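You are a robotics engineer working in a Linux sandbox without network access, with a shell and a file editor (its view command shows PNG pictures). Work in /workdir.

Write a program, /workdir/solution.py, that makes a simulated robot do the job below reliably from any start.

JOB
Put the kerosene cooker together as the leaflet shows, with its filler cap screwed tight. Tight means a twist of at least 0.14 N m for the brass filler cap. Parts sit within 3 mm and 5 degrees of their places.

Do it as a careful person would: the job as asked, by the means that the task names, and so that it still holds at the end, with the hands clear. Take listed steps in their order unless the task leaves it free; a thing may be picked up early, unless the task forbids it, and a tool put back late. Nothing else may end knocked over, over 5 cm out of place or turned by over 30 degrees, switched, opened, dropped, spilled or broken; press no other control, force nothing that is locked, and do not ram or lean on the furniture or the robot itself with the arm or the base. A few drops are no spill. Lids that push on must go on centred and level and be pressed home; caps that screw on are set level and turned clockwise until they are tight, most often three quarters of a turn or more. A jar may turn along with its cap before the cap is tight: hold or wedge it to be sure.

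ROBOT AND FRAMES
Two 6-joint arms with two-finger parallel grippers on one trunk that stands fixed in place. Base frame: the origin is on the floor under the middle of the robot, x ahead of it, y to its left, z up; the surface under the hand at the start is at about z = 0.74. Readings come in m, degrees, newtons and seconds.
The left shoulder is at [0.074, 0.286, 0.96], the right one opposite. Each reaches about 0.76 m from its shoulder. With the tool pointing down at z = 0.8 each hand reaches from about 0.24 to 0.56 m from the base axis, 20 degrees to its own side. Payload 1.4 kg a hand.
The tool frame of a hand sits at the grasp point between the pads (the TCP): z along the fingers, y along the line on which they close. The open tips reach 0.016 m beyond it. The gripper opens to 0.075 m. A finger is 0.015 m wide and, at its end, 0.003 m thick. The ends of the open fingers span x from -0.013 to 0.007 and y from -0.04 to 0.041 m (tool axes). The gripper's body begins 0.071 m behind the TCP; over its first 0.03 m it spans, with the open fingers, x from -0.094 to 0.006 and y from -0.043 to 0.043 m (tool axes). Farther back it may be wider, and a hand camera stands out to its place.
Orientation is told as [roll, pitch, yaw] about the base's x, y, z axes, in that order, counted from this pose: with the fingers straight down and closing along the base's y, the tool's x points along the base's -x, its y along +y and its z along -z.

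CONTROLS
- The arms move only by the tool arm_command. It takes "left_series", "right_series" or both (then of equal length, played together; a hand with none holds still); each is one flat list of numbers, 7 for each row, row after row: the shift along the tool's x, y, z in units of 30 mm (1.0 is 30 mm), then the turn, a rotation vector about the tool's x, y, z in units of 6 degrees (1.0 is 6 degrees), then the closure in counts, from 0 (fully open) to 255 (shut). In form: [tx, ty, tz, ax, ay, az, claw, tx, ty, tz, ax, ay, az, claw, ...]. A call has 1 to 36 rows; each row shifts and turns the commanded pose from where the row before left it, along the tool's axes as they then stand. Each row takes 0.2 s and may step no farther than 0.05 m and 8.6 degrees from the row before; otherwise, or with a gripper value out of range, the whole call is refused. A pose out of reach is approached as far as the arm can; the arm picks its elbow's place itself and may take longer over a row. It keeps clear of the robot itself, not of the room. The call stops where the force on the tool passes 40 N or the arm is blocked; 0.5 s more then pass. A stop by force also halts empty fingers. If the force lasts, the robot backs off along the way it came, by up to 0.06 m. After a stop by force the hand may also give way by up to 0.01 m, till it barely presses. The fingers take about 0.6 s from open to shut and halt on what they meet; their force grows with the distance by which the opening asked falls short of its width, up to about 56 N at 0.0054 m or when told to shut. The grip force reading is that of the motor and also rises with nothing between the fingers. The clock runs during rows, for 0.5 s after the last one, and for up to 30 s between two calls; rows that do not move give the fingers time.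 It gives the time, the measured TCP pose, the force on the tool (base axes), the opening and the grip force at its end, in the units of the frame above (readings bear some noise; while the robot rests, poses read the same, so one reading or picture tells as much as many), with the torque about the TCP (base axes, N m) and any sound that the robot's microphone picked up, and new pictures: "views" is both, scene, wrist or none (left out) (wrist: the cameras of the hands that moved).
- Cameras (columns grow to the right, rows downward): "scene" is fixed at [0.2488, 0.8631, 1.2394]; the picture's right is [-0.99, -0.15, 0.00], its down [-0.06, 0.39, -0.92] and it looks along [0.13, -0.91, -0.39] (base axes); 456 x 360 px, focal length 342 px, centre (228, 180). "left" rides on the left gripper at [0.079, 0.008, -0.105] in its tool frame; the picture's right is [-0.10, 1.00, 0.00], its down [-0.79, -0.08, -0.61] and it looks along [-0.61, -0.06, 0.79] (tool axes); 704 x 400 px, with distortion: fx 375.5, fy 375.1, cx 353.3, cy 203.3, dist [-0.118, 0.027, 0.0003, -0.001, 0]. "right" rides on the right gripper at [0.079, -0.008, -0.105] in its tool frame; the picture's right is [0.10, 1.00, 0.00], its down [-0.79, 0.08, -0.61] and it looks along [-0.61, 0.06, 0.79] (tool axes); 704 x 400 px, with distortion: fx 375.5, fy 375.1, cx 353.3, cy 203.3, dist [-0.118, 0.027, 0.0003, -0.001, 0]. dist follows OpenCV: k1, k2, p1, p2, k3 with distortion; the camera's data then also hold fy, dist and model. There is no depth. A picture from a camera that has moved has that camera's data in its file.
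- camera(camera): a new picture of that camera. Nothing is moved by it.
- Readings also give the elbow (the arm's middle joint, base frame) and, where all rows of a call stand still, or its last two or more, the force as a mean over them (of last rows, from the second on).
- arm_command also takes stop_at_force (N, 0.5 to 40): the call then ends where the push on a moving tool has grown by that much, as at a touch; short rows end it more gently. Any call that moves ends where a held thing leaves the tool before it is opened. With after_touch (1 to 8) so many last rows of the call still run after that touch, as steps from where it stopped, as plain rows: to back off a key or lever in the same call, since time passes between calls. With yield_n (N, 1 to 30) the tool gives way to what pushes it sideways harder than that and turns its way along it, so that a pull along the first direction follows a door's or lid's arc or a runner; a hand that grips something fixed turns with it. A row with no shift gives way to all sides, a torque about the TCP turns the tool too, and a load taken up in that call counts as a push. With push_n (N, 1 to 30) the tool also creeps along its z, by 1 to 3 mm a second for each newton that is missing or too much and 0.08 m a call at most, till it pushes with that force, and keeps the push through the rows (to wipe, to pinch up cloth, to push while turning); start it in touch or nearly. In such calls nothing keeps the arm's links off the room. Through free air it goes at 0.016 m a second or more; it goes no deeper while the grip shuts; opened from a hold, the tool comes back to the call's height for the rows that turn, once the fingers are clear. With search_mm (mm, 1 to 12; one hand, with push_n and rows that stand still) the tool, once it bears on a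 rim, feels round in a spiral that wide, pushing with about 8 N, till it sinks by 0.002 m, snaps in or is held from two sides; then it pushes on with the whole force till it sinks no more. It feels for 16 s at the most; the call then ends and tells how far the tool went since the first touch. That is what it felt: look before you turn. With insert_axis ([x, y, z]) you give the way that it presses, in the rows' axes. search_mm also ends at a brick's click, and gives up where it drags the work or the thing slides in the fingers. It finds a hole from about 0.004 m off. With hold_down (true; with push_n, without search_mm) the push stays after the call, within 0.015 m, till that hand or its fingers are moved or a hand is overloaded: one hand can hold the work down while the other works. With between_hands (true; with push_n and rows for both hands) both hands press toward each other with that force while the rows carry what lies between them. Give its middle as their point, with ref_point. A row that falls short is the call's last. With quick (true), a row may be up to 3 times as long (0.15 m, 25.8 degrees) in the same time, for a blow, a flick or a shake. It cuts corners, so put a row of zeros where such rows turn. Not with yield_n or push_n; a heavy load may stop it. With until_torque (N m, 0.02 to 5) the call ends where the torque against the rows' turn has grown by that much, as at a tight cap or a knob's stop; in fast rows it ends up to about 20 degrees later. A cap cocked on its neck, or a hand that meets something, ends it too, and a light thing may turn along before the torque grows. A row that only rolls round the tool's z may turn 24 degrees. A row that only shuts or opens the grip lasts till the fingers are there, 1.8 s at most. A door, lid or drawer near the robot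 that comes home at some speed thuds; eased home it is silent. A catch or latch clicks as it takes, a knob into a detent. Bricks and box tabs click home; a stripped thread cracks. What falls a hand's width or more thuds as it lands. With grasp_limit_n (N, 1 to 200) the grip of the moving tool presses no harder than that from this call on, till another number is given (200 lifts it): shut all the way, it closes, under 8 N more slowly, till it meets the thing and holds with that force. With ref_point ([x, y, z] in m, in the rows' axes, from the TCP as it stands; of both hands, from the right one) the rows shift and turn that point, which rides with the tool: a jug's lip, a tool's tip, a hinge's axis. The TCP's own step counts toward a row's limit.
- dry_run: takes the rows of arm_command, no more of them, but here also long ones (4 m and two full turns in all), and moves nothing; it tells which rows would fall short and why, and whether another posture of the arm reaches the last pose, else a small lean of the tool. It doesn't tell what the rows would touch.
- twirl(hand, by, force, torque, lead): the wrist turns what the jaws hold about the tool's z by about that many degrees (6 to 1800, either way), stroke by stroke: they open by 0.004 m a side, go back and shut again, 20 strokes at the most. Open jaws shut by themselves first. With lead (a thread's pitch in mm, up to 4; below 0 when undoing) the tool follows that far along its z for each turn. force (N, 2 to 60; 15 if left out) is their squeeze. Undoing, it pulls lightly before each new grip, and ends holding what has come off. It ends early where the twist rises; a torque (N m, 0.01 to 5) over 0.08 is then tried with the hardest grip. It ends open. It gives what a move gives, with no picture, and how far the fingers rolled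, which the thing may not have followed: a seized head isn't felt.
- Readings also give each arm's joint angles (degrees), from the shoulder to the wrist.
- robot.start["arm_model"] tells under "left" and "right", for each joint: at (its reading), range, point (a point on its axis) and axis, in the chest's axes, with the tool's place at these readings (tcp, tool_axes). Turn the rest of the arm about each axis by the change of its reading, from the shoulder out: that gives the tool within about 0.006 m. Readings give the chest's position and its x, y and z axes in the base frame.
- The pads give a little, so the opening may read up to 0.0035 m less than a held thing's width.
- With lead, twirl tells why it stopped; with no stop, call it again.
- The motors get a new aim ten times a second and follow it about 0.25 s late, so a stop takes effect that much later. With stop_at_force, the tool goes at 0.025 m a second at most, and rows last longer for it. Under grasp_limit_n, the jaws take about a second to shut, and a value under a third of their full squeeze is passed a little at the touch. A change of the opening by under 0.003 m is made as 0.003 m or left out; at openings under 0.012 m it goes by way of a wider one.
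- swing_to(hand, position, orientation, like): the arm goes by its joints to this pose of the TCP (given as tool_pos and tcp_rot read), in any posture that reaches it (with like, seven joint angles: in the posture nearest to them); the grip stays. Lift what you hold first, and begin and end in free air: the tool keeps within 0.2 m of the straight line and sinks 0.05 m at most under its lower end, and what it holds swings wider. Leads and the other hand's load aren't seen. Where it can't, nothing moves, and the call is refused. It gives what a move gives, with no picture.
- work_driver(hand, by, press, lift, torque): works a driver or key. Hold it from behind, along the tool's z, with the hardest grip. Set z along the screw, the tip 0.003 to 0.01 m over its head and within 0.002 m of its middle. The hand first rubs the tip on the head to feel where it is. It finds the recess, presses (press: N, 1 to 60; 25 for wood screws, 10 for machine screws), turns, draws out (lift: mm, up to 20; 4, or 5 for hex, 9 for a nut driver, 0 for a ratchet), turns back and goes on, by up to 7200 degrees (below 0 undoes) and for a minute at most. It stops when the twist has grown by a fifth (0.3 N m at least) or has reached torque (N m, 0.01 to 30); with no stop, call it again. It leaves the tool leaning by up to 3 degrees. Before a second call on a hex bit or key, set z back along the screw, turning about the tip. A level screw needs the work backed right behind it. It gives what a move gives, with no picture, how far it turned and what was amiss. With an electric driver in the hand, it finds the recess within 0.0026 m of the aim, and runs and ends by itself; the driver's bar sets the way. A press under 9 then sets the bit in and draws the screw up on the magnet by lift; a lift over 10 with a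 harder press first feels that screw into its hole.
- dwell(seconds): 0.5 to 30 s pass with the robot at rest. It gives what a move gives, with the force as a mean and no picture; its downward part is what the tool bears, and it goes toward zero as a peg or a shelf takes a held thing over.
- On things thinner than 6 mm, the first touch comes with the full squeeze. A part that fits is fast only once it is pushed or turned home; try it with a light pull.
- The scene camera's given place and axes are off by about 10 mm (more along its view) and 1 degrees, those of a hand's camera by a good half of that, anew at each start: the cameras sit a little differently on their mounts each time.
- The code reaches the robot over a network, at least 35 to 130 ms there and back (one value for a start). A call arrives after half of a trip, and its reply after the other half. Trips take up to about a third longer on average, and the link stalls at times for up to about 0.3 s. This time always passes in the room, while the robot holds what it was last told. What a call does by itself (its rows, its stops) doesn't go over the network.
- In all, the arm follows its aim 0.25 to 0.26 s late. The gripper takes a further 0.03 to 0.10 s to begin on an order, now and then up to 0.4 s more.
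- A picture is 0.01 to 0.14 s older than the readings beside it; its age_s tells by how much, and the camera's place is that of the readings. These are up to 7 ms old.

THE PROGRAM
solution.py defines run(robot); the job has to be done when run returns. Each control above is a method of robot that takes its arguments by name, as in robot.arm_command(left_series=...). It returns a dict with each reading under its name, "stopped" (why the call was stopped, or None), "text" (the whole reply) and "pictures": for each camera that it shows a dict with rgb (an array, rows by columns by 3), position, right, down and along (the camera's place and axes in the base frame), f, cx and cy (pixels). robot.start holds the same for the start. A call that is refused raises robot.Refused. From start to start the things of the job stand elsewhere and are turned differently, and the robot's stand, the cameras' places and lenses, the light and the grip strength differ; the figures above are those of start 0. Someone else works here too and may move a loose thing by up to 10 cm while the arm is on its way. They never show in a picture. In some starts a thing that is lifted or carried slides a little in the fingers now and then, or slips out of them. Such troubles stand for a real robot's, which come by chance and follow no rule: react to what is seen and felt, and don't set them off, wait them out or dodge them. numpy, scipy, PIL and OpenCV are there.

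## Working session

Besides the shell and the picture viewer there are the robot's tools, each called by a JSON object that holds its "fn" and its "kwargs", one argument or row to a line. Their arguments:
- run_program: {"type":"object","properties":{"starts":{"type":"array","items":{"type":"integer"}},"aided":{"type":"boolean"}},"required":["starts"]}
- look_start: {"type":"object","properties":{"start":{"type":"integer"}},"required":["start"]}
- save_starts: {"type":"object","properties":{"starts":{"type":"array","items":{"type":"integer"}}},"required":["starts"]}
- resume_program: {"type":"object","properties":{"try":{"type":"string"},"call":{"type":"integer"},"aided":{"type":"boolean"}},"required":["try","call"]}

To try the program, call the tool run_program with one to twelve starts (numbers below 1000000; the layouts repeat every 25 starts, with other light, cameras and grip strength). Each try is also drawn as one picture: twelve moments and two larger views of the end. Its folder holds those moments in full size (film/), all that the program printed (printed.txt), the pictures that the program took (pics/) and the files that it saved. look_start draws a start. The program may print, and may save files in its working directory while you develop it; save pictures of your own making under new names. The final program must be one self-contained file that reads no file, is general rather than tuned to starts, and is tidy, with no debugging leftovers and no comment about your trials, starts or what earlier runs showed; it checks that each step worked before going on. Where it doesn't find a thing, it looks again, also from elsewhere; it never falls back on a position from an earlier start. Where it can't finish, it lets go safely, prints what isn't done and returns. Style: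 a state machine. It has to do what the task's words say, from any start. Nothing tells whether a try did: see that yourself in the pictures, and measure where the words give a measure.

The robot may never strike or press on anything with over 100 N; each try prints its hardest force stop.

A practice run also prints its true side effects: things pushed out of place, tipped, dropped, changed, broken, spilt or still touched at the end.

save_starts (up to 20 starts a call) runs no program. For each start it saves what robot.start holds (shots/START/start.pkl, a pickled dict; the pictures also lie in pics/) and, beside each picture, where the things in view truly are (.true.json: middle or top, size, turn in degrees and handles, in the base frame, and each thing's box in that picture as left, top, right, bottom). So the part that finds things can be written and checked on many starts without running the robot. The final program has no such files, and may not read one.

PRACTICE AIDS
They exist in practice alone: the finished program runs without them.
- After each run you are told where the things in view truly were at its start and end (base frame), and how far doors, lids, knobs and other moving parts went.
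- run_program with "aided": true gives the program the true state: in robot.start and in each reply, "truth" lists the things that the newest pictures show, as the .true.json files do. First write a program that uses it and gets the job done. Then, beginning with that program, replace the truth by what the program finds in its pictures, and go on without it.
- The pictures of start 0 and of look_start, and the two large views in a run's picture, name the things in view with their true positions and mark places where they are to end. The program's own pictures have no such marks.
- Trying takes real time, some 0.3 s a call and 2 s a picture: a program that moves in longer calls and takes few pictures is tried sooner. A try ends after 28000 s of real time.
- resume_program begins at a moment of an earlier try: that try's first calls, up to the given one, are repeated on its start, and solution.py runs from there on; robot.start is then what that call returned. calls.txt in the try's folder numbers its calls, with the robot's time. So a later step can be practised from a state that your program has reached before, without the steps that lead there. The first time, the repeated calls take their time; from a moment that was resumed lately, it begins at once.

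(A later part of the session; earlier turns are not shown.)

View /workdir/v/a.png

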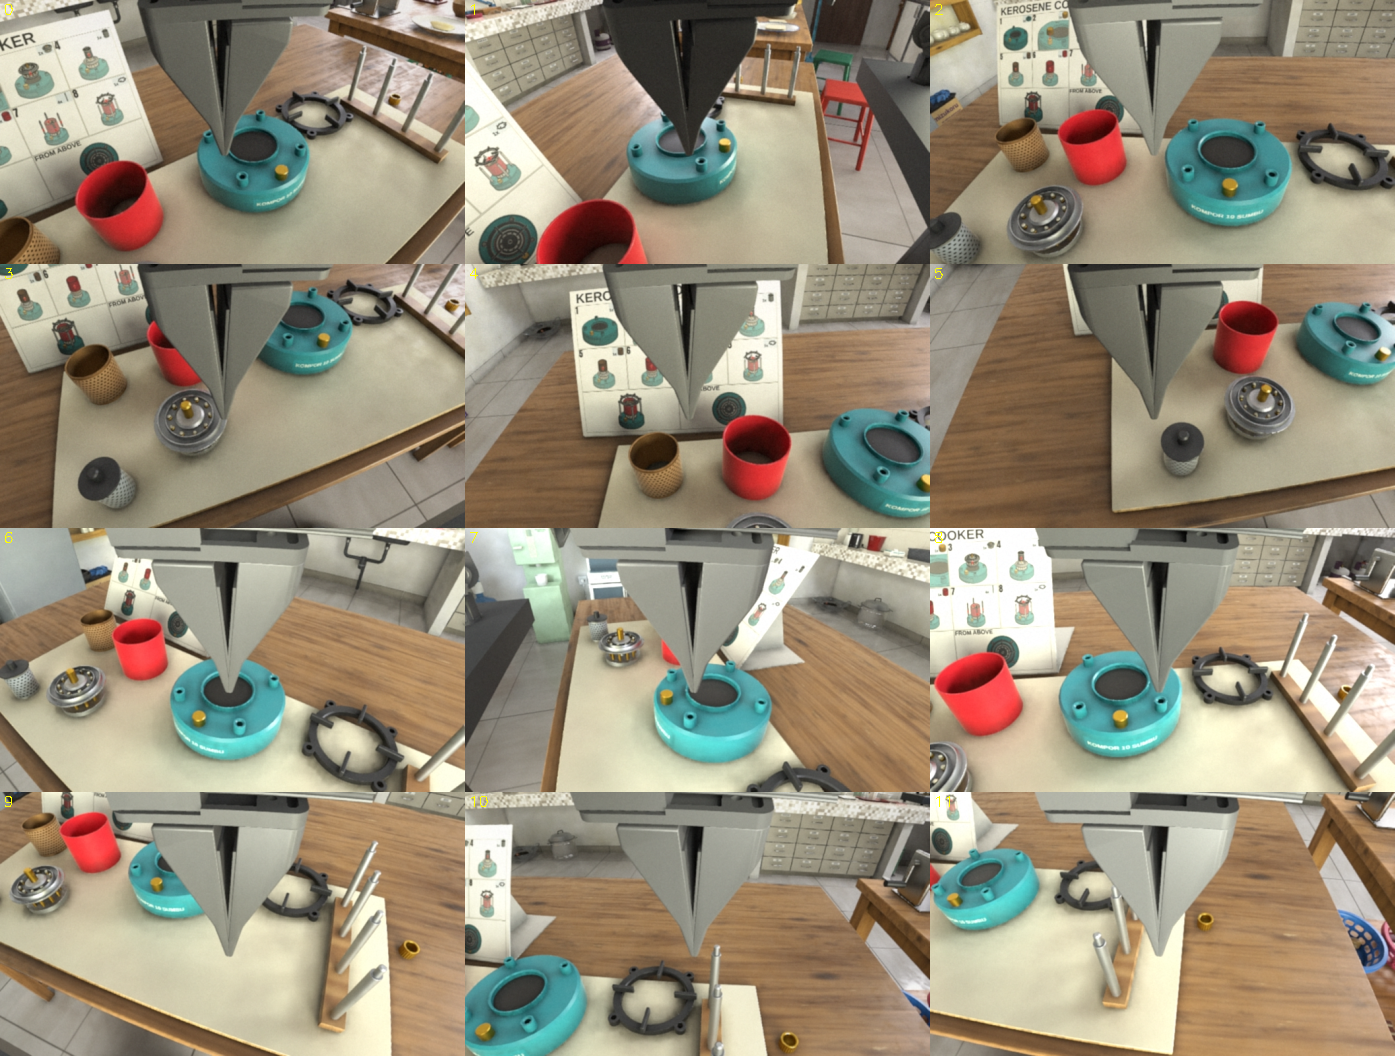

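```bash
cd /workdir; ls; wc -l src/*.py tools/*.py; cat build.sh; cat src/a_geometry.py src/b_shapes.py
```

```text
build.sh
d
lib.py
pics
runs
shots
solution.py
src
start0
tools
v
   224 src/a_geometry.py
   173 src/b_shapes.py
   165 src/c_vision.py
   329 src/d_world.py
   230 src/e_arm.py
   114 src/f_plan.py
   101 src/g_job.py
    98 tools/base.py
    39 tools/dv.py
    17 tools/e1.py
    16 tools/f1.py
    10 tools/f2.py
    80 tools/f3.py
    27 tools/fake.py
    70 tools/hook.py
    21 tools/kin0.py
    14 tools/mont.py
    80 tools/off.py
    11 tools/r1.py
     6 tools/r2.py
    11 tools/r3.py
     4 tools/r4.py
    70 tools/refit.py
   107 tools/sfm.py
    34 tools/shapes.py
    12 tools/t1.py
    18 tools/t2.py
    12 tools/t3.py
    13 tools/t4.py
    41 tools/t5.py
    20 tools/t6.py
   190 tools/vis.py
    24 tools/x0.py
    28 tools/x1.py
    29 tools/x2.py
     6 tools/x3.py
     2 tools/x4.py
  2446 total
#!/bin/bash
# build.sh [extra files]
cd /workdir; cat src/[a-z]_*.py > lib.py; cat lib.py "$@" > solution.py
"""Assembles the kerosene cooker with two arms and their hand cameras.

Models of the parts are matched to the edges in each picture. One Kalman filter keeps the poses
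of the parts together with the errors of the arms and of the camera mounts. Grasps, viewpoints
and paths are chosen against that model, and a state machine runs and checks the steps.
Lengths are in metres and angles in radians, except in the tables of sizes (mm, degrees).
"""
import itertools

import cv2
import numpy as np
from scipy.sparse.csgraph import dijkstra
from scipy.spatial.transform import Rotation

MM = 1e-3
DEG = np.pi / 180
UP = np.array([0.0, 0.0, 1.0])
SIDES = ("left", "right")


class Trouble(Exception):
    """A step did not work out; the message says how."""


# ---------------------------------------------------------------- geometry

def length(v):
    return np.linalg.norm(v, axis=-1)


def unit(v):
    return v / np.maximum(length(v), 1e-12)[..., None]


def skew(v):
    return np.array([[0, -v[2], v[1]], [v[2], 0, -v[0]], [-v[1], v[0], 0]])


def turn(axis, angle):
    """Rotation about a unit axis; an array of angles gives a stack."""
    k, angle = skew(axis), np.asarray(angle, float)[..., None, None]
    return np.eye(3) + np.sin(angle) * k + (1 - np.cos(angle)) * (k @ k)


def rotation(vector):
    return turn(unit(np.asarray(vector, float)), length(vector))


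def pose(rot=np.eye(3), at=(0, 0, 0)):
    rot, at = np.asarray(rot), np.asarray(at)
    out = np.zeros(np.broadcast_shapes(rot.shape[:-2], at.shape[:-1]) + (4, 4))
    out[..., :3, :3], out[..., :3, 3], out[..., 3, 3] = rot, at, 1
    return out


def shift(x=0.0, y=0.0, z=0.0):
    return pose(at=(x, y, z))


def spin(angle):
    return pose(turn(UP, angle))


def inverse(frame):
    rot = np.swapaxes(frame[..., :3, :3], -1, -2)
    return pose(rot, -(rot @ frame[..., :3, 3:])[..., 0])


def carry(frame, points):
    """Points (or one point) of a frame, told in its parent."""
    points = np.asarray(points, float)
    at = frame[..., :3, 3] if points.ndim == 1 else frame[..., None, :3, 3]
    return points @ np.swapaxes(frame[..., :3, :3], -1, -2) + at


def nudge(twist):
    """The pose for a shift and a rotation vector."""
    return pose(rotation(twist[3:]), twist[:3])


def twist_of(frame):
    return np.r_[frame[:3, 3], Rotation.from_matrix(frame[:3, :3]).as_rotvec()]


def adjoint(frame):
    """Takes a twist from a frame to its parent."""
    rot = frame[:3, :3]
    return np.block([[rot, skew(frame[:3, 3]) @ rot], [np.zeros((3, 3)), rot]])


def angle_between(a, b):
    return np.arctan2(length(np.cross(a, b)), np.sum(a * b, axis=-1))


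def swing(a, b):
    """The least rotation that takes direction a to direction b."""
    return turn(unit(np.cross(a, b)), angle_between(a, b))


def spread(x, y, z, roll, pitch, yaw):
    """Standard deviations of a pose from mm and degrees."""
    return np.array([x * MM, y * MM, z * MM, roll * DEG, pitch * DEG, yaw * DEG])


# ---------------------------------------------------------------- the robot's build

DOWN = np.diag([-1.0, 1.0, -1.0])
SHOULDER = {"left": np.array([0.06, 0.3, 0.96]), "right": np.array([0.06, -0.3, 0.96])}
JOINT_AXES = np.array([(0, 0, 1), (0, 1, 0), (0, 1, 0), (0, 1, 0), (-1, 0, 0), (0, 0, -1)], float)
JOINT_POINTS = np.array([(0, 0, 0), (20, 0, 0), (20, 0, 264), (265, 0, 324), (265, 0, 250),
                         (265, 0, 250)]) * MM
JOINT_ZERO = np.array([0, 0, 90, 90, 90, 0]) * DEG
JOINT_LOW = np.array([-110, -60, 28, -85, 6, -115]) * DEG
JOINT_HIGH = np.array([110, 115, 170, 85, 174, 115]) * DEG
WRIST_TO_TCP = np.array([44, 0, 166.3]) * MM
CAMERA_AT = np.array([79, 0, -105]) * MM
OPEN = 75 * MM


def chain(side, q):
    """Tool pose, joint places and joint axes for joint angles, or for a stack of them."""
    rot = np.broadcast_to(np.eye(3), q.shape[:-1] + (3, 3))
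    origin, places, axes = SHOULDER[side], [], []
    for j, (axis, point) in enumerate(zip(JOINT_AXES, JOINT_POINTS)):
        places.append(origin + rot @ point)
        axes.append(rot @ axis)
        rot = rot @ turn(axis, q[..., j] - JOINT_ZERO[j])
        origin = places[-1] - rot @ point
    rot = rot @ DOWN
    return pose(rot, places[-1] + rot @ WRIST_TO_TCP), np.stack(places, -2), np.stack(axes, -2)


def solve_joints(side, tool):
    """Joint angles for tool poses; NaN where the arm is too short."""
    wrist = carry(tool, -WRIST_TO_TCP) - SHOULDER[side]
    heading = np.arctan2(wrist[..., 1], wrist[..., 0])
    rot = turn(UP, -heading) @ tool[..., :3, :3]
    pitch = np.arctan2(rot[..., 0, 2], -rot[..., 2, 2])
    out = length(wrist[..., :2]) - 0.02 - 0.074 * np.sin(pitch)
    high = wrist[..., 2] + 0.074 * np.cos(pitch)
    upper, fore, span = 0.264, np.hypot(0.245, 0.06), np.hypot(out, high)
    span = np.where((span < upper + fore) & (span > 0.05), span, np.nan)
    lift = np.arctan2(out, high) - np.arccos((upper**2 + span**2 - fore**2) / (2 * upper * span))
    bend = np.arccos((span**2 - upper**2 - fore**2) / (2 * upper * fore)) + np.arctan2(0.06, 0.245)
    ahead = np.cos(pitch)[..., None] * rot[..., 0, :] + np.sin(pitch)[..., None] * rot[..., 2, :]
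    return np.stack([heading, lift, bend, np.pi - pitch - lift - bend,
                     np.arccos(np.clip(rot[..., 1, 2], -1, 1)),
                     np.arctan2(ahead[..., 1], -ahead[..., 0])], -1)


def jacobian(side, q):
    """Twists of the tool about the base's origin, one column for each joint."""
    _, places, axes = chain(side, q)
    return np.c_[np.cross(places, axes), axes].T


def levers(side, q):
    """Lever of the hand's weight about each joint."""
    tool, places, axes = chain(side, q)
    weight = carry(tool, (-0.04, 0, -0.13))[..., None, :]
    return np.sum(np.cross(weight - places, -UP) * axes, -1)


def leaning(heading, pitch, roll=0.0):
    """Tool orientation: fingers down, leant forward by pitch toward a heading."""
    return turn(UP, heading) @ turn((1, 0, 0), roll) @ turn((0, -1, 0), pitch) @ DOWN


def corners(x, y, z):
    return np.array(list(itertools.product(x, y, z)), float)


# A finger in the tool frame, with y counted outward from its pad.
FINGER_PIECES = [np.array(piece, float) * MM for piece in (
    [(6, -1, 16.5), (6, 2.7, 16.5), (2, -1, 17), (-8, -1, 13.5), (-8, 2.5, 13.5), (6, 7.6, -12),
     (6, 0.5, -12), (-30, 7.6, -12), (-30, 0.5, -12)],
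    [(6, 7.6, -12), (6, 0.5, -12), (-30, 7.6, -12), (-30, 0.5, -12), (7, 21, -45), (7, 24, -62),
     (6, 2, -62), (-49, 1, -30), (-49, 15, -30), (-60, 2, -62), (-60, 24, -62)],
    [(-49, 1, -30), (-49, 15, -30), (-85, 2, -49), (-85, 22, -49), (-94, 2, -66), (-94, 24, -66),
     (-60, 2, -62), (-60, 24, -62)])]
FINGER_EDGES = np.array([[(5.9, 2.6, 16.5), (6.1, 7.6, -12.1)],
                         [(6.1, 7.6, -12.1), (7.1, 20.4, -45.4)],
                         [(5.9, -0.7, 13.4), (6.2, 2.8, -47.7)],
                         [(-7.6, -0.2, 13.4), (-36.9, 1.0, -20.9)],
                         [(5.9, -0.7, 13.4), (-7.6, -0.2, 13.4)]]) * MM
PALM = corners((-94, 7), (-55, 55), (-95, -62)) * MM


def on_finger(points, sign, width):
    return (points + (0, width / 2, 0)) * (1, sign, 1)


def finger_balls():
    """Balls (x, y, z, radius) that fill one finger."""
    balls = []
    for z in (14, 10, 5, 0, -6, -13, -21, -30, -40, -52):
        half = np.interp(-z, (-16, 12, 45, 62), (1.4, 3.8, 10.5, 12))
        back = np.interp(-z, (-16, -13, 30, 49, 55), (-2, -8, -49, -85, -94))
        count = int((6 - back) / (half + 4)) + 2
        balls += [(x, half, z, half) for x in np.linspace(back + half, 6.5 - half, count)]
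    return np.array(balls) * MM


FINGER_BALLS = finger_balls()
HAND_BALLS = np.array(
    [(x, y, -80, 20) for x in (-78, -55, -32, -10) for y in (-36, -12, 12, 36)]
    + [(-44, 0, z, 36) for z in (-115, -145, -175)]
    + [(85, 0, -113, 33), (55, 0, -125, 12), (30, 0, -130, 12), (5, 0, -135, 12)]) * MM


def hand_balls(width):
    fingers = [np.c_[on_finger(FINGER_BALLS[:, :3], sign, width), FINGER_BALLS[:, 3]]
               for sign in (1, -1)]
    return np.vstack(fingers + [HAND_BALLS])


def link_balls(places):
    """Balls along the upper arm, the forearm and the wrist."""
    centres = [places[..., j, :] + t * (places[..., j + 1, :] - places[..., j, :])
               for j, count in ((1, 4), (2, 6), (3, 2)) for t in np.arange(1, count + 1) / count]
    centres = np.stack(centres, -2)
    return np.concatenate([centres, np.full(centres.shape[:-1] + (1,), 0.045)], -1)


# ---------------------------------------------------------------- shapes of the parts

BOX_SIGNS = corners((-1, 1), (-1, 1), (-1, 1))


class Shape:
    """A part made of lathed profiles and boxes, standing on its origin with z as its axis.

    lathes: (x, y, [(radius, z), ...]), each profile counter-clockwise.
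    boxes: (x, y, heading, length, width, bottom, top).
    bulk: tubes (x, y, inner radius, outer radius, bottom, top) that hold the lathes, for collisions.
    """

    def __init__(self, lathes=(), boxes=(), bulk=()):
        self.lathes = [(np.array([x, y, 0]) * MM, np.array(line) * MM) for x, y, line in lathes]
        self.boxes = [(pose(turn(UP, heading * DEG), np.array([x, y, (low + high) / 2]) * MM),
                       np.array([long, wide, high - low]) * MM / 2)
                      for x, y, heading, long, wide, low, high in boxes]
        self.bulk = np.array(bulk, float).reshape(-1, 6) * MM
        self.balls = self._balls()
        low, high = self.balls[:, :3].min(0), self.balls[:, :3].max(0)
        self.middle = (low + high) / 2
        self.reach = (length(self.balls[:, :3] - self.middle) + self.balls[:, 3]).max()
        self.height = max([top for *_, top in self.bulk] + [f[2, 3] + h[2] for f, h in self.boxes])

    def _balls(self):
        balls = []
        for x, y, _, radius, low, high in self.bulk:
            size = min(radius, (high - low) / 2, 7 * MM if radius < 10 * MM else 3 * MM)
            around = np.linspace(0, 2 * np.pi, int(2 * np.pi * (radius - size) / 0.013) + 2)[1:]
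            for z in np.linspace(low + size, high - size, int((high - low) / 0.014) + 2):
                balls += [(x + (radius - size) * np.cos(a), y + (radius - size) * np.sin(a), z, size)
                          for a in around]
        for frame, half in self.boxes:
            balls += [(*point, 0) for point in carry(frame, BOX_SIGNS * half)]
        return np.array(balls)

    def distance(self, points):
        """Signed distance of points from the part's bulk."""
        gaps = [np.stack([abs(np.hypot(points[..., 0] - x, points[..., 1] - y) - mid) - (outer - mid),
                          abs(points[..., 2] - (low + high) / 2) - (high - low) / 2], -1)
                for x, y, inner, outer, low, high in self.bulk
                for mid in [(inner + outer) / 2 if inner else 0]]
        gaps += [abs(carry(inverse(frame), points)) - half for frame, half in self.boxes]
        return np.min([length(np.maximum(gap, 0)) + np.minimum(gap.max(-1), 0) for gap in gaps], 0)

    def edges(self, eye, step):
        """Points and directions along the rims, creases and contours that face an eye."""
        found = [piece for at, line in self.lathes for piece in lathe_edges(at, line, eye, step)]
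        found += [piece for frame, half in self.boxes for piece in box_edges(frame, half, eye, step)]
        return np.vstack([p for p, _ in found]), unit(np.vstack([t for _, t in found]))

    def hides(self, points, eye):
        """Whether the part lies between each point and an eye."""
        far, way = length(eye - points), unit(eye - points)
        hit = np.zeros(len(points), bool)
        for at, line in self.lathes:
            hit |= lathe_hit(line, points - at, way, far)
        for frame, half in self.boxes:
            local, along = carry(inverse(frame), points), way @ frame[:3, :3] + 1e-12
            a, b = (-half - local) / along, (half - local) / along
            hit |= (np.maximum(np.minimum(a, b).max(1), MM)
                    < np.minimum(np.maximum(a, b).min(1), far))
        return hit


def lathe_edges(at, line, eye, step):
    eye = eye - at
    bearing, run = np.arctan2(eye[1], eye[0]), np.diff(line, axis=0)
    normal = unit(np.c_[run[:, 1], -run[:, 0]])
    sway = normal[:, 0] * np.hypot(eye[0], eye[1])
    limit = normal[:, 0] * line[:-1, 0] - normal[:, 1] * (eye[2] - line[:-1, 1])
    for i, (radius, z) in enumerate(line):
        if radius < 0.1 * MM:
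            continue
        count = max(12, int(2 * np.pi * radius / step))
        around = (np.arange(count) + 0.5) * 2 * np.pi / count
        faces = [max(i - 1, 0), min(i, len(run) - 1)]
        front = sway[faces, None] * np.cos(around) > limit[faces, None]
        convex = np.linalg.det(run[faces]) > -1e-12
        around = bearing + around[front.any(0) if convex else front.all(0)]
        cos, sin, zero = np.cos(around), np.sin(around), np.zeros(len(around))
        yield at + np.c_[radius * cos, radius * sin, zero + z], np.c_[-sin, cos, zero]
    for i in np.nonzero((normal[:, 0] > 0.1) & (abs(limit) < sway))[0]:
        count = int(length(run[i]) / step + 0.5)
        radius, z = (line[i] + (np.arange(count)[:, None] + 0.5) / max(count, 1) * run[i]).T
        for around in bearing + np.array([-1, 1]) * np.arccos(limit[i] / sway[i]):
            cos, sin = np.cos(around), np.sin(around)
            yield (at + np.c_[radius * cos, radius * sin, z],
                   np.tile([run[i, 0] * cos, run[i, 0] * sin, run[i, 1]], (count, 1)))


def box_edges(frame, half, eye, step):
    eye = carry(inverse(frame), eye)
    for signs, axis in itertools.product(BOX_SIGNS, range(3)):
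        if signs[axis] < 0 and np.delete(signs * eye > half, axis).any():
            count = int(2 * half[axis] / step + 0.5)
            points = np.tile(signs * half, (count, 1))
            points[:, axis] += (np.arange(count) + 0.5) / max(count, 1) * 2 * half[axis]
            yield carry(frame, points), np.tile(frame[:3, axis], (count, 1))


def lathe_hit(line, points, way, far):
    """Whether rays meet a lathed profile, between a millimetre from their start and their end."""
    rise = np.where(abs(way[:, 2]) < 1e-6, 1e-6, way[:, 2])
    a = np.sum(way[:, :2] ** 2, 1) + 1e-12
    b, c = np.sum(points[:, :2] * way[:, :2], 1), np.sum(points[:, :2] ** 2, 1)
    ends = (np.array([[line[:, 1].min() - 1e-5], [line[:, 1].max() + 1e-5]]) - points[:, 2]) / rise
    first, last = np.maximum(ends.min(0), MM), np.minimum(ends.max(0), far)
    t = np.clip(-b / a, first, last)
    near = (first < last) & ((a * t + 2 * b) * t + c < line[:, 0].max() ** 2)
    hit = np.zeros(len(points), bool)
    if near.any():
        a, b, c, rise = a[near], b[near], c[near], rise[near]
        radius, (widen, climb) = line[:-1, :1], np.diff(line, axis=0).T[:, :, None]
        u, v = (line[:-1, 1:] - points[near, 2]) / rise, (climb + 1e-7) / rise
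        qa, qb = a * v * v - widen**2 + 1e-20, (a * u + b) * v - radius * widen
        root = qb * qb - qa * ((a * u + 2 * b) * u + c - radius**2)
        for sign in (-1, 1):
            along = (-qb + sign * np.sqrt(np.maximum(root, 0))) / qa
            t = u + v * along
            hit[near] |= ((root > 0) & (along > 0) & (along < 1) & (t > MM) & (t < far[near])).any(0)
    return hit


def ring(inner, outer, low, high):
    return [(inner, low), (outer, low), (outer, high), (inner, high), (inner, low)]


def tube(inner, outer, height):
    return Shape([(0, 0, ring(inner, outer, 0, height))], bulk=[(0, 0, inner, outer, 0, height)])


def circle(radius, first):
    """Four places round an axis, with their bearings."""
    return [(radius * np.cos(a * DEG), radius * np.sin(a * DEG), a) for a in first + np.arange(4) * 90]


SOCKETS = circle(78, 45)
NECK = (0, -76)
KNOB = [(6.9, 76), (5, 78), (0, 78)]
SHAPES = {
    "board": Shape(boxes=[(0, 0, 0, 860, 340, -12, 0), (345.5, 0, 90, 241, 32, 0, 16)]),
    "tank": Shape(
        [(0, 0, [(0, 0), (90, 0), (95, 5), (95, 51), (91, 55), (42.9, 55), (42.9, 64.1), (40.7, 62),
                 (40.7, 55), (0, 55)]),
         (*NECK, [(9.4, 55), (9.4, 70), (0, 70)])]
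        + [(x, y, [(8.4, 55), (8.4, 71), (6.2, 71), (4.2, 69), (4.2, 55)]) for x, y, _ in SOCKETS],
        bulk=[(0, 0, 0, 95, 0, 55), (0, 0, 40.7, 43, 55, 64), (*NECK, 0, 9.4, 55, 70)]
        + [(x, y, 0, 8.4, 55, 71) for x, y, _ in SOCKETS]),
    "cap": Shape([(0, 0, [(0, 0), (13.5, 0), (13.5, 18.2), (12, 20), (0, 20)])],
                 bulk=[(0, 0, 0, 13.5, 0, 20)]),
    "burner": Shape(
        [(0, 0, [(0, 0), (39.8, 0), (39.8, 10), (0, 10)]),
         (0, 0, [(0, 41), (51.8, 41), (51.8, 44), (46.2, 44), (43.4, 51), (43.4, 44), (35.2, 44),
                 (32.6, 51), (32.6, 44), (20.5, 44), (20.5, 49), (17.5, 52), (6.9, 52)] + KNOB)],
        bulk=[(0, 0, 0, 39.8, 0, 40), (0, 0, 0, 52, 40, 44), (0, 0, 0, 44, 44, 52),
              (0, 0, 0, 6.9, 52, 78)]),
    "inner sleeve": Shape(
        [(0, 0, [(0, 0), (23.7, 0), (23.7, 58), (26.7, 58), (26.7, 61), (6.9, 61)] + KNOB)],
        bulk=[(0, 0, 0, 23.7, 0, 57), (0, 0, 0, 26.7, 57, 61), (0, 0, 0, 6.9, 61, 78)]),
    "outer sleeve": tube(36.2, 38.3, 74.2),
    "jacket": tube(47.6, 49.5, 90),
    "leg": Shape([(0, 0, [(0, 0), (3.7, 0), (3.7, 14), (6.45, 14), (6.45, 133), (3.9, 133),
                          (3.9, 145.4), (2.3, 147), (0, 147)])],
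                 bulk=[(0, 0, 0, 3.9, 0, 147), (0, 0, 0, 6.5, 14, 133)]),
    "support": Shape(
        [(0, 0, ring(60, 72, 0, 12.8))] + [(x, y, ring(4.7, 9.3, 0, 12.8)) for x, y, _ in SOCKETS],
        [(x, y, a, 39, 4.9, 13.2, 26) for x, y, a in circle(56.2, 0)],
        bulk=[(0, 0, 60, 72, 0, 13)] + [(x, y, 0, 9.3, 0, 13) for x, y, _ in SOCKETS]),
}
```

```bash
cd /workdir; cat src/c_vision.py src/d_world.py
```

```text
# ---------------------------------------------------------------- pictures

DIRECTIONS = 12


def camera_pose(picture):
    axes = np.array([picture["right"], picture["down"], picture["along"]], float).T
    return pose(Rotation.from_matrix(axes).as_matrix(), picture["position"])


class Lens:
    def __init__(self, picture):
        self.focal = np.array([picture["f"], picture.get("fy", picture["f"])])
        self.centre = np.array([picture["cx"], picture["cy"]])
        self.distortion = np.array(picture.get("dist", np.zeros(5)), float)
        self.size = np.array(picture["rgb"].shape[1::-1])

    def project(self, points):
        depth = np.maximum(points[..., 2], MM)
        x, y = points[..., 0] / depth, points[..., 1] / depth
        k1, k2, p1, p2, k3 = self.distortion
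        r = np.minimum(x * x + y * y, 4)
        gain = 1 + r * (k1 + r * (k2 + r * k3))
        bent = [x * gain + 2 * p1 * x * y + p2 * (r + 2 * x * x),
                y * gain + 2 * p2 * x * y + p1 * (r + 2 * y * y)]
        return np.stack(bent, -1) * self.focal + self.centre

    def rays(self, pixels):
        matrix = np.array([[self.focal[0], 0, self.centre[0]], [0, self.focal[1], self.centre[1]],
                           [0, 0, 1]])
        flat = cv2.undistortPointsIter(np.asarray(pixels, float).reshape(-1, 1, 2), matrix,
                                       self.distortion, None, None, (3, 20, 1e-8)).reshape(-1, 2)
        return np.c_[flat, np.ones(len(flat))]


class Sight:
    """What a camera can see past the robot's own hands and arms."""

    def __init__(self, lens):
        self.lens = lens
        self.depth = np.full(lens.size[::-1], 9, np.float32)

    def cover(self, pieces, rim):
        """Marks convex pieces, given by points in the camera's frame, with a rim in pixels."""
        for points in sorted(pieces, key=lambda piece: -piece[:, 2].min()):
            if points[:, 2].max() > 0.02:
                points = np.maximum(points, (-9, -9, 0.012))
                hull = cv2.convexHull(np.round(self.lens.project(points)).astype(np.int32))
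                cv2.fillConvexPoly(self.depth, hull, points[:, 2].min())
                cv2.polylines(self.depth, [hull], True, points[:, 2].min(), 2 * rim + 1)

    def place(self, pixels, border=3):
        """Rows and columns of pixels, and whether they lie in the picture."""
        inside = ((pixels >= border) & (pixels < self.lens.size - border - 1)).all(-1)
        spot = np.where(inside[..., None], pixels + 0.5, 0).astype(int)
        return spot[..., 1], spot[..., 0], inside

    def shows(self, points, border=3):
        row, column, inside = self.place(self.lens.project(points), border)
        return inside & (points[..., 2] > 0.03) & (points[..., 2] < self.depth[row, column])


class Outline:
    """Samples along a thing's visible edges, in the thing's own frame."""

    def __init__(self, points, tangents):
        self.points, self.tangents = points, tangents

    def __len__(self):
        return len(self.points)

    def pick(self, which):
        return Outline(self.points[which], self.tangents[which])

    def thinned(self, count):
        return self.pick(np.linspace(0, len(self) - 1, min(count, len(self))).astype(int))

    def drawn(self, lens, frame):
        pixels = lens.project(carry(frame, self.points))
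        return pixels, unit(lens.project(carry(frame, self.points + 1e-4 * self.tangents)) - pixels)


class View(Sight):
    """One picture, and the search for a model's edges in it."""

    def __init__(self, picture, side, joints):
        super().__init__(Lens(picture))
        self.side, self.joints = side, joints
        self.colour = cv2.GaussianBlur(picture["rgb"].astype(np.float32), (0, 0), 0.6)
        self.maps = {}

    def sample(self, image, pixels):
        pixels = pixels.astype(np.float32)
        return cv2.remap(image, pixels[..., 0], pixels[..., 1], cv2.INTER_LINEAR,
                         borderMode=cv2.BORDER_REPLICATE)

    def outline(self, shape, frame, others=(), spacing=4):
        """The edges of a shape at a pose in the camera's frame, less what is hidden."""
        eye = inverse(frame)[:3, 3]
        step = max(spacing * length(eye - shape.middle) / self.lens.focal[0], MM)
        edges = Outline(*shape.edges(eye, step))
        edges = edges.pick(self.shows(carry(frame, edges.points)))
        for other, place in [(shape, frame), *others]:
            back = inverse(place)
            edges = edges.pick(~other.hides(carry(back @ frame, edges.points), back[:3, 3]))
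        return edges

    def match(self, edges, frame, reach):
        """For each sample the nearest clear edge across it: its plane, distance and weight."""
        pixels, along = edges.drawn(self.lens, frame)
        across = np.c_[-along[:, 1], along[:, 0]]
        steps = np.arange(-2 * reach - 2, 2 * reach + 3) / 2
        line = pixels[:, None] + steps[:, None] * across[:, None]
        colour = sum(self.sample(self.colour, line + k * along[:, None]) for k in (-1.5, 0, 1.5)) / 3
        slope = length(colour[:, 2:] - colour[:, :-2])
        before, here, after = slope[:, :-2], slope[:, 1:-1], slope[:, 2:]
        row, column, inside = self.place(line[:, 2:-2])
        free = inside & (self.depth[row, column] > carry(frame, edges.points)[:, 2:])
        contrast = here / (colour[:, 2:-2].mean(2) + 25) * ((here > before) & (here >= after) & free)
        steps = steps[2:-2]
        liked = np.minimum(contrast, 0.35) * np.exp(-0.5 * (steps / (0.6 * reach)) ** 2)
        best = np.arange(len(edges)), liked.argmax(1)
        bend = np.minimum(before[best] - 2 * here[best] + after[best], -1e-6)
        away = steps[best[1]] + np.clip(0.25 * (before[best] - after[best]) / bend, -0.25, 0.25)
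        found = pixels + away[:, None] * across
        planes = np.cross(self.lens.rays(found), self.lens.rays(found + along))
        planes *= self.lens.focal[0] / length(planes[:, :2])[:, None]
        return planes, away, np.clip((contrast[best] - 0.025) / 0.1, 0, 1)

    def edge_map(self, blur):
        """For each direction, how much an edge that runs that way stands out near each pixel."""
        if blur not in self.maps:
            scale = 32 * (cv2.GaussianBlur(self.colour.mean(2), (0, 0), 3) + 25)[..., None]
            dx, dy = (cv2.Scharr(self.colour, -1, *way) / scale for way in ((1, 0), (0, 1)))
            xx, xy, yy = (dx * dx).sum(2), (dx * dy).sum(2), (dy * dy).sum(2)
            slope = np.sqrt((xx + yy) / 2 + np.hypot((xx - yy) / 2, xy))
            bearing = np.arctan2(2 * xy, xx - yy) / 2
            grid = np.dstack(np.meshgrid(*map(np.arange, self.lens.size)))
            step = np.dstack([np.cos(bearing), np.sin(bearing)])
            crest = (slope >= self.sample(slope, grid + step)) & (slope > self.sample(slope, grid - step))
            free = self.depth > 0.15
            crest = crest * free * np.clip((slope - 0.02) / 0.06, 0, 1)
            layers = []
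            for k in range(DIRECTIONS):
                layer = crest * np.maximum(np.cos(2 * (bearing - k * np.pi / DIRECTIONS)), 0) ** 4
                layer = np.minimum(cv2.GaussianBlur(layer, (0, 0), blur) * blur * 2.5, 1)
                layers.append((layer - cv2.blur(layer, (31, 31))) * free)
            self.maps[blur] = np.array(layers, np.float16)
        return self.maps[blur]

    def support(self, pixels, along, blur):
        """How well the picture's edges bear out samples at these pixels (about 0 to 1 each)."""
        layer = np.round(np.arctan2(along[..., 0], -along[..., 1]) / np.pi * DIRECTIONS).astype(int)
        row, column, inside = self.place(pixels)
        return self.edge_map(blur)[layer % DIRECTIONS, row, column].astype(np.float32) * inside


def misfit(planes, points, frame):
    """Distances in pixels of points from their matched edges, and their slopes for a nudge."""
    seen = carry(frame, points)
    error = np.sum(planes * seen, 1) / seen[:, 2]
    slope = (planes - error[:, None] * UP) / seen[:, 2:] @ frame[:3, :3]
    return error, np.c_[slope, np.cross(points, slope)]


# ---------------------------------------------------------------- the estimate of the world

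BOARD_TOP = 0.752
TABLE_TOP = 0.740
UNSEEN_TOP = 0.91
OFFSET, SAG, STAND, MOUNT, FLEX = (slice(6 * k, 6 * k + 6) for k in range(5))
FLEX_SPREAD = spread(0.5, 0.5, 0.5, 0.13, 0.13, 0.13)
ARM_MEAN = np.r_[np.zeros(6), np.array([0, 1.3, 0.5, 4.5, 4.5, 0]) * DEG,
                 spread(0, 0, 0, 0, -0.6, 0), np.zeros(12)]
ARM_SPREAD = np.r_[np.array([0.8, 1, 1.2, 3, 2.2, 2.2]) * DEG,
                   np.array([0.01, 0.8, 1.2, 2, 2.5, 1]) * DEG,
                   spread(12, 3, 3, 0.4, 0.5, 0.2), spread(5, 5, 5.5, 0.4, 0.4, 0.4), FLEX_SPREAD]
SEEN = 0.3


class Fingers:
    """The edges of a hand's fingers at some opening, as its own camera sees them."""

    middle = np.zeros(3)

    def __init__(self, width):
        self.width = width

    def edges(self, eye, step):
        points, tangents = [], []
        for sign, line in itertools.product((1, -1), FINGER_EDGES):
            start, end = on_finger(line, sign, self.width)
            along = np.linspace(0.1, 0.9, int(length(end - start) / step) + 2)[:, None]
            points.append(start + along * (end - start))
            tangents.append(np.tile(unit(end - start), (len(along), 1)))
        return np.vstack(points), np.vstack(tangents)

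    def hides(self, points, eye):
        return np.zeros(len(points), bool)


class Thing:
    """Something that the filter follows. It rides on its parent: None, a side or a thing."""

    def __init__(self, kind, block):
        self.kind, self.block, self.shape = kind, block, SHAPES.get(kind)
        self.parent = self.base = None


class World:
    """A Kalman filter over the errors of both arms and the poses of all things."""

    def __init__(self, start):
        self.state, self.cover = np.zeros(0), np.zeros((0, 0))
        self.chance = np.random.default_rng(0)
        self.joints, self.width, self.things = {}, {}, []
        self.floor = UNSEEN_TOP
        self.arm = {side: self._grow(ARM_MEAN, ARM_SPREAD) for side in SIDES}
        self.fingers = {side: self._thing("fingers") for side in SIDES}
        self.lens = {side: Lens(start["pictures"][side]) for side in SIDES}
        self.mount = {side: inverse(read_pose(start, side)) @ camera_pose(start["pictures"][side])
                      for side in SIDES}
        self.note(start)
        for side in SIDES:
            self.put(self.fingers[side], self.tool(side), spread(0.4, 0.3, 0.4, 0.3, 0.3, 0.3), side)

    def _grow(self, mean, sigma):
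        size = len(self.state)
        self.state, self.cover = np.r_[self.state, mean], np.pad(self.cover, (0, len(mean)))
        self.cover[size:, size:] = np.diag(sigma**2)
        return slice(size, len(self.state))

    def _thing(self, kind):
        return Thing(kind, self._grow(np.zeros(6), np.ones(6)))

    def add(self, kind):
        self.things.append(self._thing(kind))
        return self.things[-1]

    def known(self):
        return [thing for thing in self.things if thing.base is not None]

    def note(self, reply):
        """Takes in new readings. An arm that has moved flexes in a new way."""
        for side in SIDES:
            joints = solve_joints(side, read_pose(reply, side))
            if np.isnan(joints).any():
                joints = np.delete(reply[side + "_joint angles"], 2) * DEG
                joints *= (-1, 1, 1, 1, 1, -1) if side == "left" else 1
            moved = abs(joints - self.joints.get(side, joints)).max()
            if moved > 0.1 * DEG:
                self.relax(side, np.exp(-0.03 - moved / 0.4))
            self.joints[side], self.width[side] = joints, reply[side + "_width"]

    def relax(self, side, kept):
        flex = np.arange(len(self.state))[self.arm[side]][FLEX]
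        self.state[flex] *= kept
        self.cover[flex] *= kept
        self.cover[:, flex] *= kept
        self.cover[flex, flex] += (1 - kept**2) * FLEX_SPREAD**2

    def put(self, thing, frame, sigma, parent=None):
        """Starts a thing's estimate anew."""
        thing.parent, thing.base = parent, inverse(self.frame_of(parent)) @ frame
        self.state[thing.block] = self.cover[thing.block] = self.cover[:, thing.block] = 0
        self.doubt(thing, sigma)

    def doubt(self, thing, sigma):
        self.cover[thing.block, thing.block] += np.diag(sigma**2)

    # Where things are, and how that changes with the state.

    def tool(self, side, joints=None):
        """The true pose of the tool at these readings of the joints."""
        errors = self.state[self.arm[side]]
        joints = (self.joints[side] if joints is None else joints) + errors[OFFSET]
        joints = joints + errors[SAG] * levers(side, joints)
        return self._stand(side) @ chain(side, joints)[0] @ nudge(errors[FLEX])

    def _stand(self, side):
        shoulder = pose(at=SHOULDER[side])
        return shoulder @ nudge(self.state[self.arm[side]][STAND]) @ inverse(shoulder)

    def joints_for(self, side, tool):
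        errors = self.state[self.arm[side]]
        joints = solve_joints(side, inverse(self._stand(side)) @ tool @ inverse(nudge(errors[FLEX])))
        return joints - errors[SAG] * levers(side, joints) - errors[OFFSET]

    def eye(self, side):
        """The camera in the tool's frame."""
        return self.mount[side] @ nudge(self.state[self.arm[side]][MOUNT])

    def camera(self, side, joints=None):
        return self.tool(side, joints) @ self.eye(side)

    def frame_of(self, what):
        if what is None:
            return np.eye(4)
        if what in SIDES:
            return self.tool(what)
        return self.frame_of(what.parent) @ what.base @ nudge(self.state[what.block])

    def _motion(self, what):
        """Twists in the base frame for each entry of the state."""
        if isinstance(what, Thing):
            twists = self._motion(what.parent)
            twists[:, what.block] = adjoint(self.frame_of(what))
            return twists
        twists = np.zeros((6, len(self.state)))
        if what is not None:
            own = twists[:, self.arm[what]]
            joints = self.joints[what] + self.state[self.arm[what]][OFFSET]
            own[:, OFFSET] = jacobian(what, joints)
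            own[:, SAG] = own[:, OFFSET] * levers(what, joints)
            own[:, STAND], own[:, FLEX] = adjoint(pose(at=SHOULDER[what])), adjoint(self.tool(what))
        return twists

    def _in_view(self, view, thing):
        """A thing's pose in a view, and its nudge for each entry of the state."""
        camera, frame = self.camera(view.side), self.frame_of(thing)
        eye = self._motion(view.side)
        eye[:, self.arm[view.side]][:, MOUNT] = adjoint(camera)
        return inverse(camera) @ frame, adjoint(inverse(frame)) @ (self._motion(thing) - eye)

    def unsure(self, thing, other, point):
        """The standard deviation of a point of one thing, seen from another."""
        twists = self._motion(thing) - self._motion(other)
        slope = twists[:3] - skew(carry(self.frame_of(thing), point)) @ twists[3:]
        return np.sqrt(np.linalg.eigvalsh(slope @ self.cover @ slope.T)[-1])

    # Pictures.

    def cover_hand(self, sight, side, back, rim=4, width=None):
        width = self.width[side] if width is None else width
        pieces = [on_finger(piece, sign, width) for piece in FINGER_PIECES for sign in (1, -1)]
        sight.cover([carry(back, piece) for piece in pieces + [PALM]], rim)

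    def cover_robot(self, view):
        other = SIDES[view.side == "left"]
        back = inverse(self.camera(view.side))
        balls = np.vstack([link_balls(chain(other, self.joints[other])[1]),
                           np.c_[carry(self.tool(other), HAND_BALLS[-7:, :3]), HAND_BALLS[-7:, 3]]])
        view.cover([carry(back, ball[:3]) + 0.8 * ball[3] * BOX_SIGNS for ball in balls], 2)
        self.cover_hand(view, other, back @ self.tool(other), 3)
        self.cover_hand(view, view.side, inverse(self.eye(view.side)))

    def outline(self, view, thing, frame=None):
        back = inverse(self.camera(view.side, view.joints))
        frame = back @ (self.frame_of(thing) if frame is None else frame)
        others = [] if thing.kind == "fingers" else [
            (other.shape, back @ self.frame_of(other)) for other in self.known() if other is not thing]
        return view.outline(thing.shape, frame, [pair for pair in others
                                                 if may_hide(*pair, thing.shape, frame)])

    def _smear(self, view, outlines):
        """Pixels and directions of samples, and the main ways in which they may be off."""
        root = np.linalg.cholesky(self.cover + 1e-14 * np.eye(len(self.cover)))
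        pixels, along, moves = [], [], []
        for thing, edges in outlines.items():
            frame, slope = self._in_view(view, thing)
            here, way = edges.drawn(view.lens, frame)
            steps = [view.lens.project(carry(frame @ nudge(1e-5 * e), edges.points)) for e in np.eye(6)]
            moves.append(np.moveaxis(np.array(steps) - here, 0, -1) / 1e-5 @ (slope @ root))
            pixels.append(here)
            along.append(way)
        pixels, along, moves = map(np.concatenate, (pixels, along, moves))
        across = along[:, :1] * moves[:, 1] - along[:, 1:] * moves[:, 0]
        squares, ways = np.linalg.eigh(across.T @ across / len(across))
        ways, sizes = ways[:, :-7:-1], np.sqrt(abs(squares[:-7:-1]))
        return pixels, along, moves @ ways, root @ ways, sizes

    def _guesses(self, view, outlines):
        """Changes of the state that bring outlines roughly on to the picture's edges."""
        total = sum(map(len, outlines.values()))
        few = {thing: edges.thinned(max(16, 220 * len(edges) // total)) for thing, edges in outlines.items()}
        pixels, along, moves, steps, sizes = self._smear(view, few)
        if sizes[0] < 1.3:
            return [0]
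        tried, grain = np.zeros((1, 6)), 1.25
        for blur, count, kept in ((4, 2500, 40), (2, 1600, 16), (2, 800, 3)):
            tried = np.repeat(tried, count // len(tried), 0)
            tried += self.chance.normal(size=tried.shape) * grain * (sizes > 0.5)
            placed = pixels + np.einsum("nij,kj->kni", moves, tried)
            score = view.support(placed, along, blur).mean(1) - 0.002 * np.sum(tried**2, 1)
            best, order = [], np.argsort(-score)
            while len(order) and len(best) < kept:
                best.append(tried[order[0]])
                order = order[length((tried[order] - best[-1]) * sizes) > blur]
            tried, grain = np.array(best), np.minimum(blur / np.maximum(sizes, 1e-6), 0.7)
        return list(tried @ steps.T)

    def _refine(self, view, things, prior, reaches):
        """Iterated update from the present state; gives the new covariance."""
        for reach in reaches:
            if reach in (reaches[0], 3):
                outlines = {thing: self.outline(view, thing) for thing in things}
            matches = {thing: view.match(edges, self._in_view(view, thing)[0], reach)
                       for thing, edges in outlines.items() if len(edges)}
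            for _ in range(2):
                weight, pull = np.zeros_like(self.cover), np.zeros_like(self.state)
                for thing, (planes, _, trust) in matches.items():
                    frame, slope = self._in_view(view, thing)
                    error, rate = misfit(planes, outlines[thing].points, frame)
                    blur = 0.4**2 + (0.25 * MM * view.lens.focal[0] / length(frame[:3, 3])) ** 2
                    trust = trust / (1 + (error / (0.3 * reach)) ** 2) / blur
                    trust *= min(0.5, 50 / len(trust))
                    weight += slope.T @ (rate.T * trust @ rate) @ slope
                    pull += slope.T @ (rate.T @ (trust * error))
                cover = np.linalg.solve(np.eye(len(pull)) + self.cover @ weight, self.cover)
                self.state = prior + cover @ (weight @ (self.state - prior) - pull)
        return (cover + cover.T) / 2, outlines

    def _fit(self, view, outlines):
        """Updates the estimate with a group of things; gives each one's score."""
        prior, results = self.state.copy(), []
        for guess in self._guesses(view, outlines):
            self.state = prior + guess
            cover, fitted = self._refine(view, list(outlines), prior, (5, 3, 2))
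            marks = {thing: view.support(*edges.drawn(view.lens, self._in_view(view, thing)[0]), 1)
                     for thing, edges in fitted.items()}
            scores = {thing: mark.sum() / max(len(mark), 0.7 * len(outlines[thing]))
                      for thing, mark in marks.items()}
            change = self.state - prior
            surprise = change @ np.linalg.solve(self.cover + 1e-14 * np.eye(len(prior)), change)
            merit = np.average(list(scores.values()), weights=list(map(len, outlines.values())))
            results.append((merit - 0.002 * surprise, self.state, cover, scores, surprise))
        _, state, cover, scores, surprise = max(results, key=lambda result: result[0])
        good = {thing: edges for thing, edges in outlines.items() if scores[thing] >= SEEN}
        self.state = prior
        if len(good) == len(outlines) and surprise < 60:
            self.state, self.cover = state, cover
            return scores
        scores = dict.fromkeys(scores, 0.0) | {t: s for t, s in scores.items() if s < SEEN}
        if len(good) == len(outlines) > 1:
            for thing in sorted(good, key=lambda thing: -len(good[thing])):
                scores |= self._fit(view, {thing: good[thing]})
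        elif 0 < len(good) < len(outlines):
            scores |= self._fit(view, good)
        return scores

    def fit_fingers(self, view):
        """Finds where the camera sits on its hand, from the open fingers in a bare view."""
        fingers = self.fingers[view.side]
        fingers.shape = Fingers(self.width[view.side])
        return self._fit(view, {fingers: self.outline(view, fingers)})[fingers] >= SEEN

    def observe(self, view, things=None):
        """Updates the estimate from a view. Gives a score for each thing that should show."""
        before = self.state.copy(), self.cover.copy()
        scores = self._observe(view, self.known() if things is None else list(things))
        fixed = [thing for thing in scores if thing.kind in ("tank", "board")]
        if fixed and max(scores[thing] for thing in fixed) < 0.4:
            first = self.state, self.cover
            self.state, self.cover = before
            flex = np.arange(len(self.state))[self.arm[view.side]][FLEX]
            self.cover[flex, flex] += (5 * FLEX_SPREAD) ** 2
            again = self._observe(view, list(scores))
            if sum(again.values()) > 1.2 * sum(scores.values()):
                scores = again
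            else:
                self.state, self.cover = first
        for thing in self.known():
            thing.base = thing.base @ nudge(self.state[thing.block])
            self.state[thing.block] = 0
        return scores

    def _observe(self, view, waiting):
        """Fits things in groups, those first whose place in the picture is best known."""
        scores = {}
        while True:
            outlines = {thing: self.outline(view, thing) for thing in waiting}
            outlines = {thing: edges for thing, edges in outlines.items() if len(edges) >= 14}
            if not outlines:
                return scores
            smear = {thing: self._smear(view, {thing: edges.thinned(24)})[-1][0]
                     for thing, edges in outlines.items()}
            limit = max(1.5, 1.4 * min(smear.values()))
            scores |= self._fit(view, {t: edges for t, edges in outlines.items() if smear[t] <= limit})
            waiting = [thing for thing in outlines if thing not in scores]


def read_pose(reply, side):
    rot = Rotation.from_euler("xyz", reply[side + "_tcp_rot"], degrees=True).as_matrix()
    return pose(rot @ DOWN, reply[side + "_tool_pos"])


def may_hide(shape, frame, other, other_frame):
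    """Whether one shape might stand before another; both poses are in a camera's frame."""
    a, b = carry(frame, shape.middle), carry(other_frame, other.middle)
    sizes = np.array([shape.reach / length(a), other.reach / length(b)])
    return (length(a) - shape.reach < length(b) + other.reach
            and (sizes.max() >= 1 or angle_between(a, b) < np.arcsin(sizes).sum()))
```

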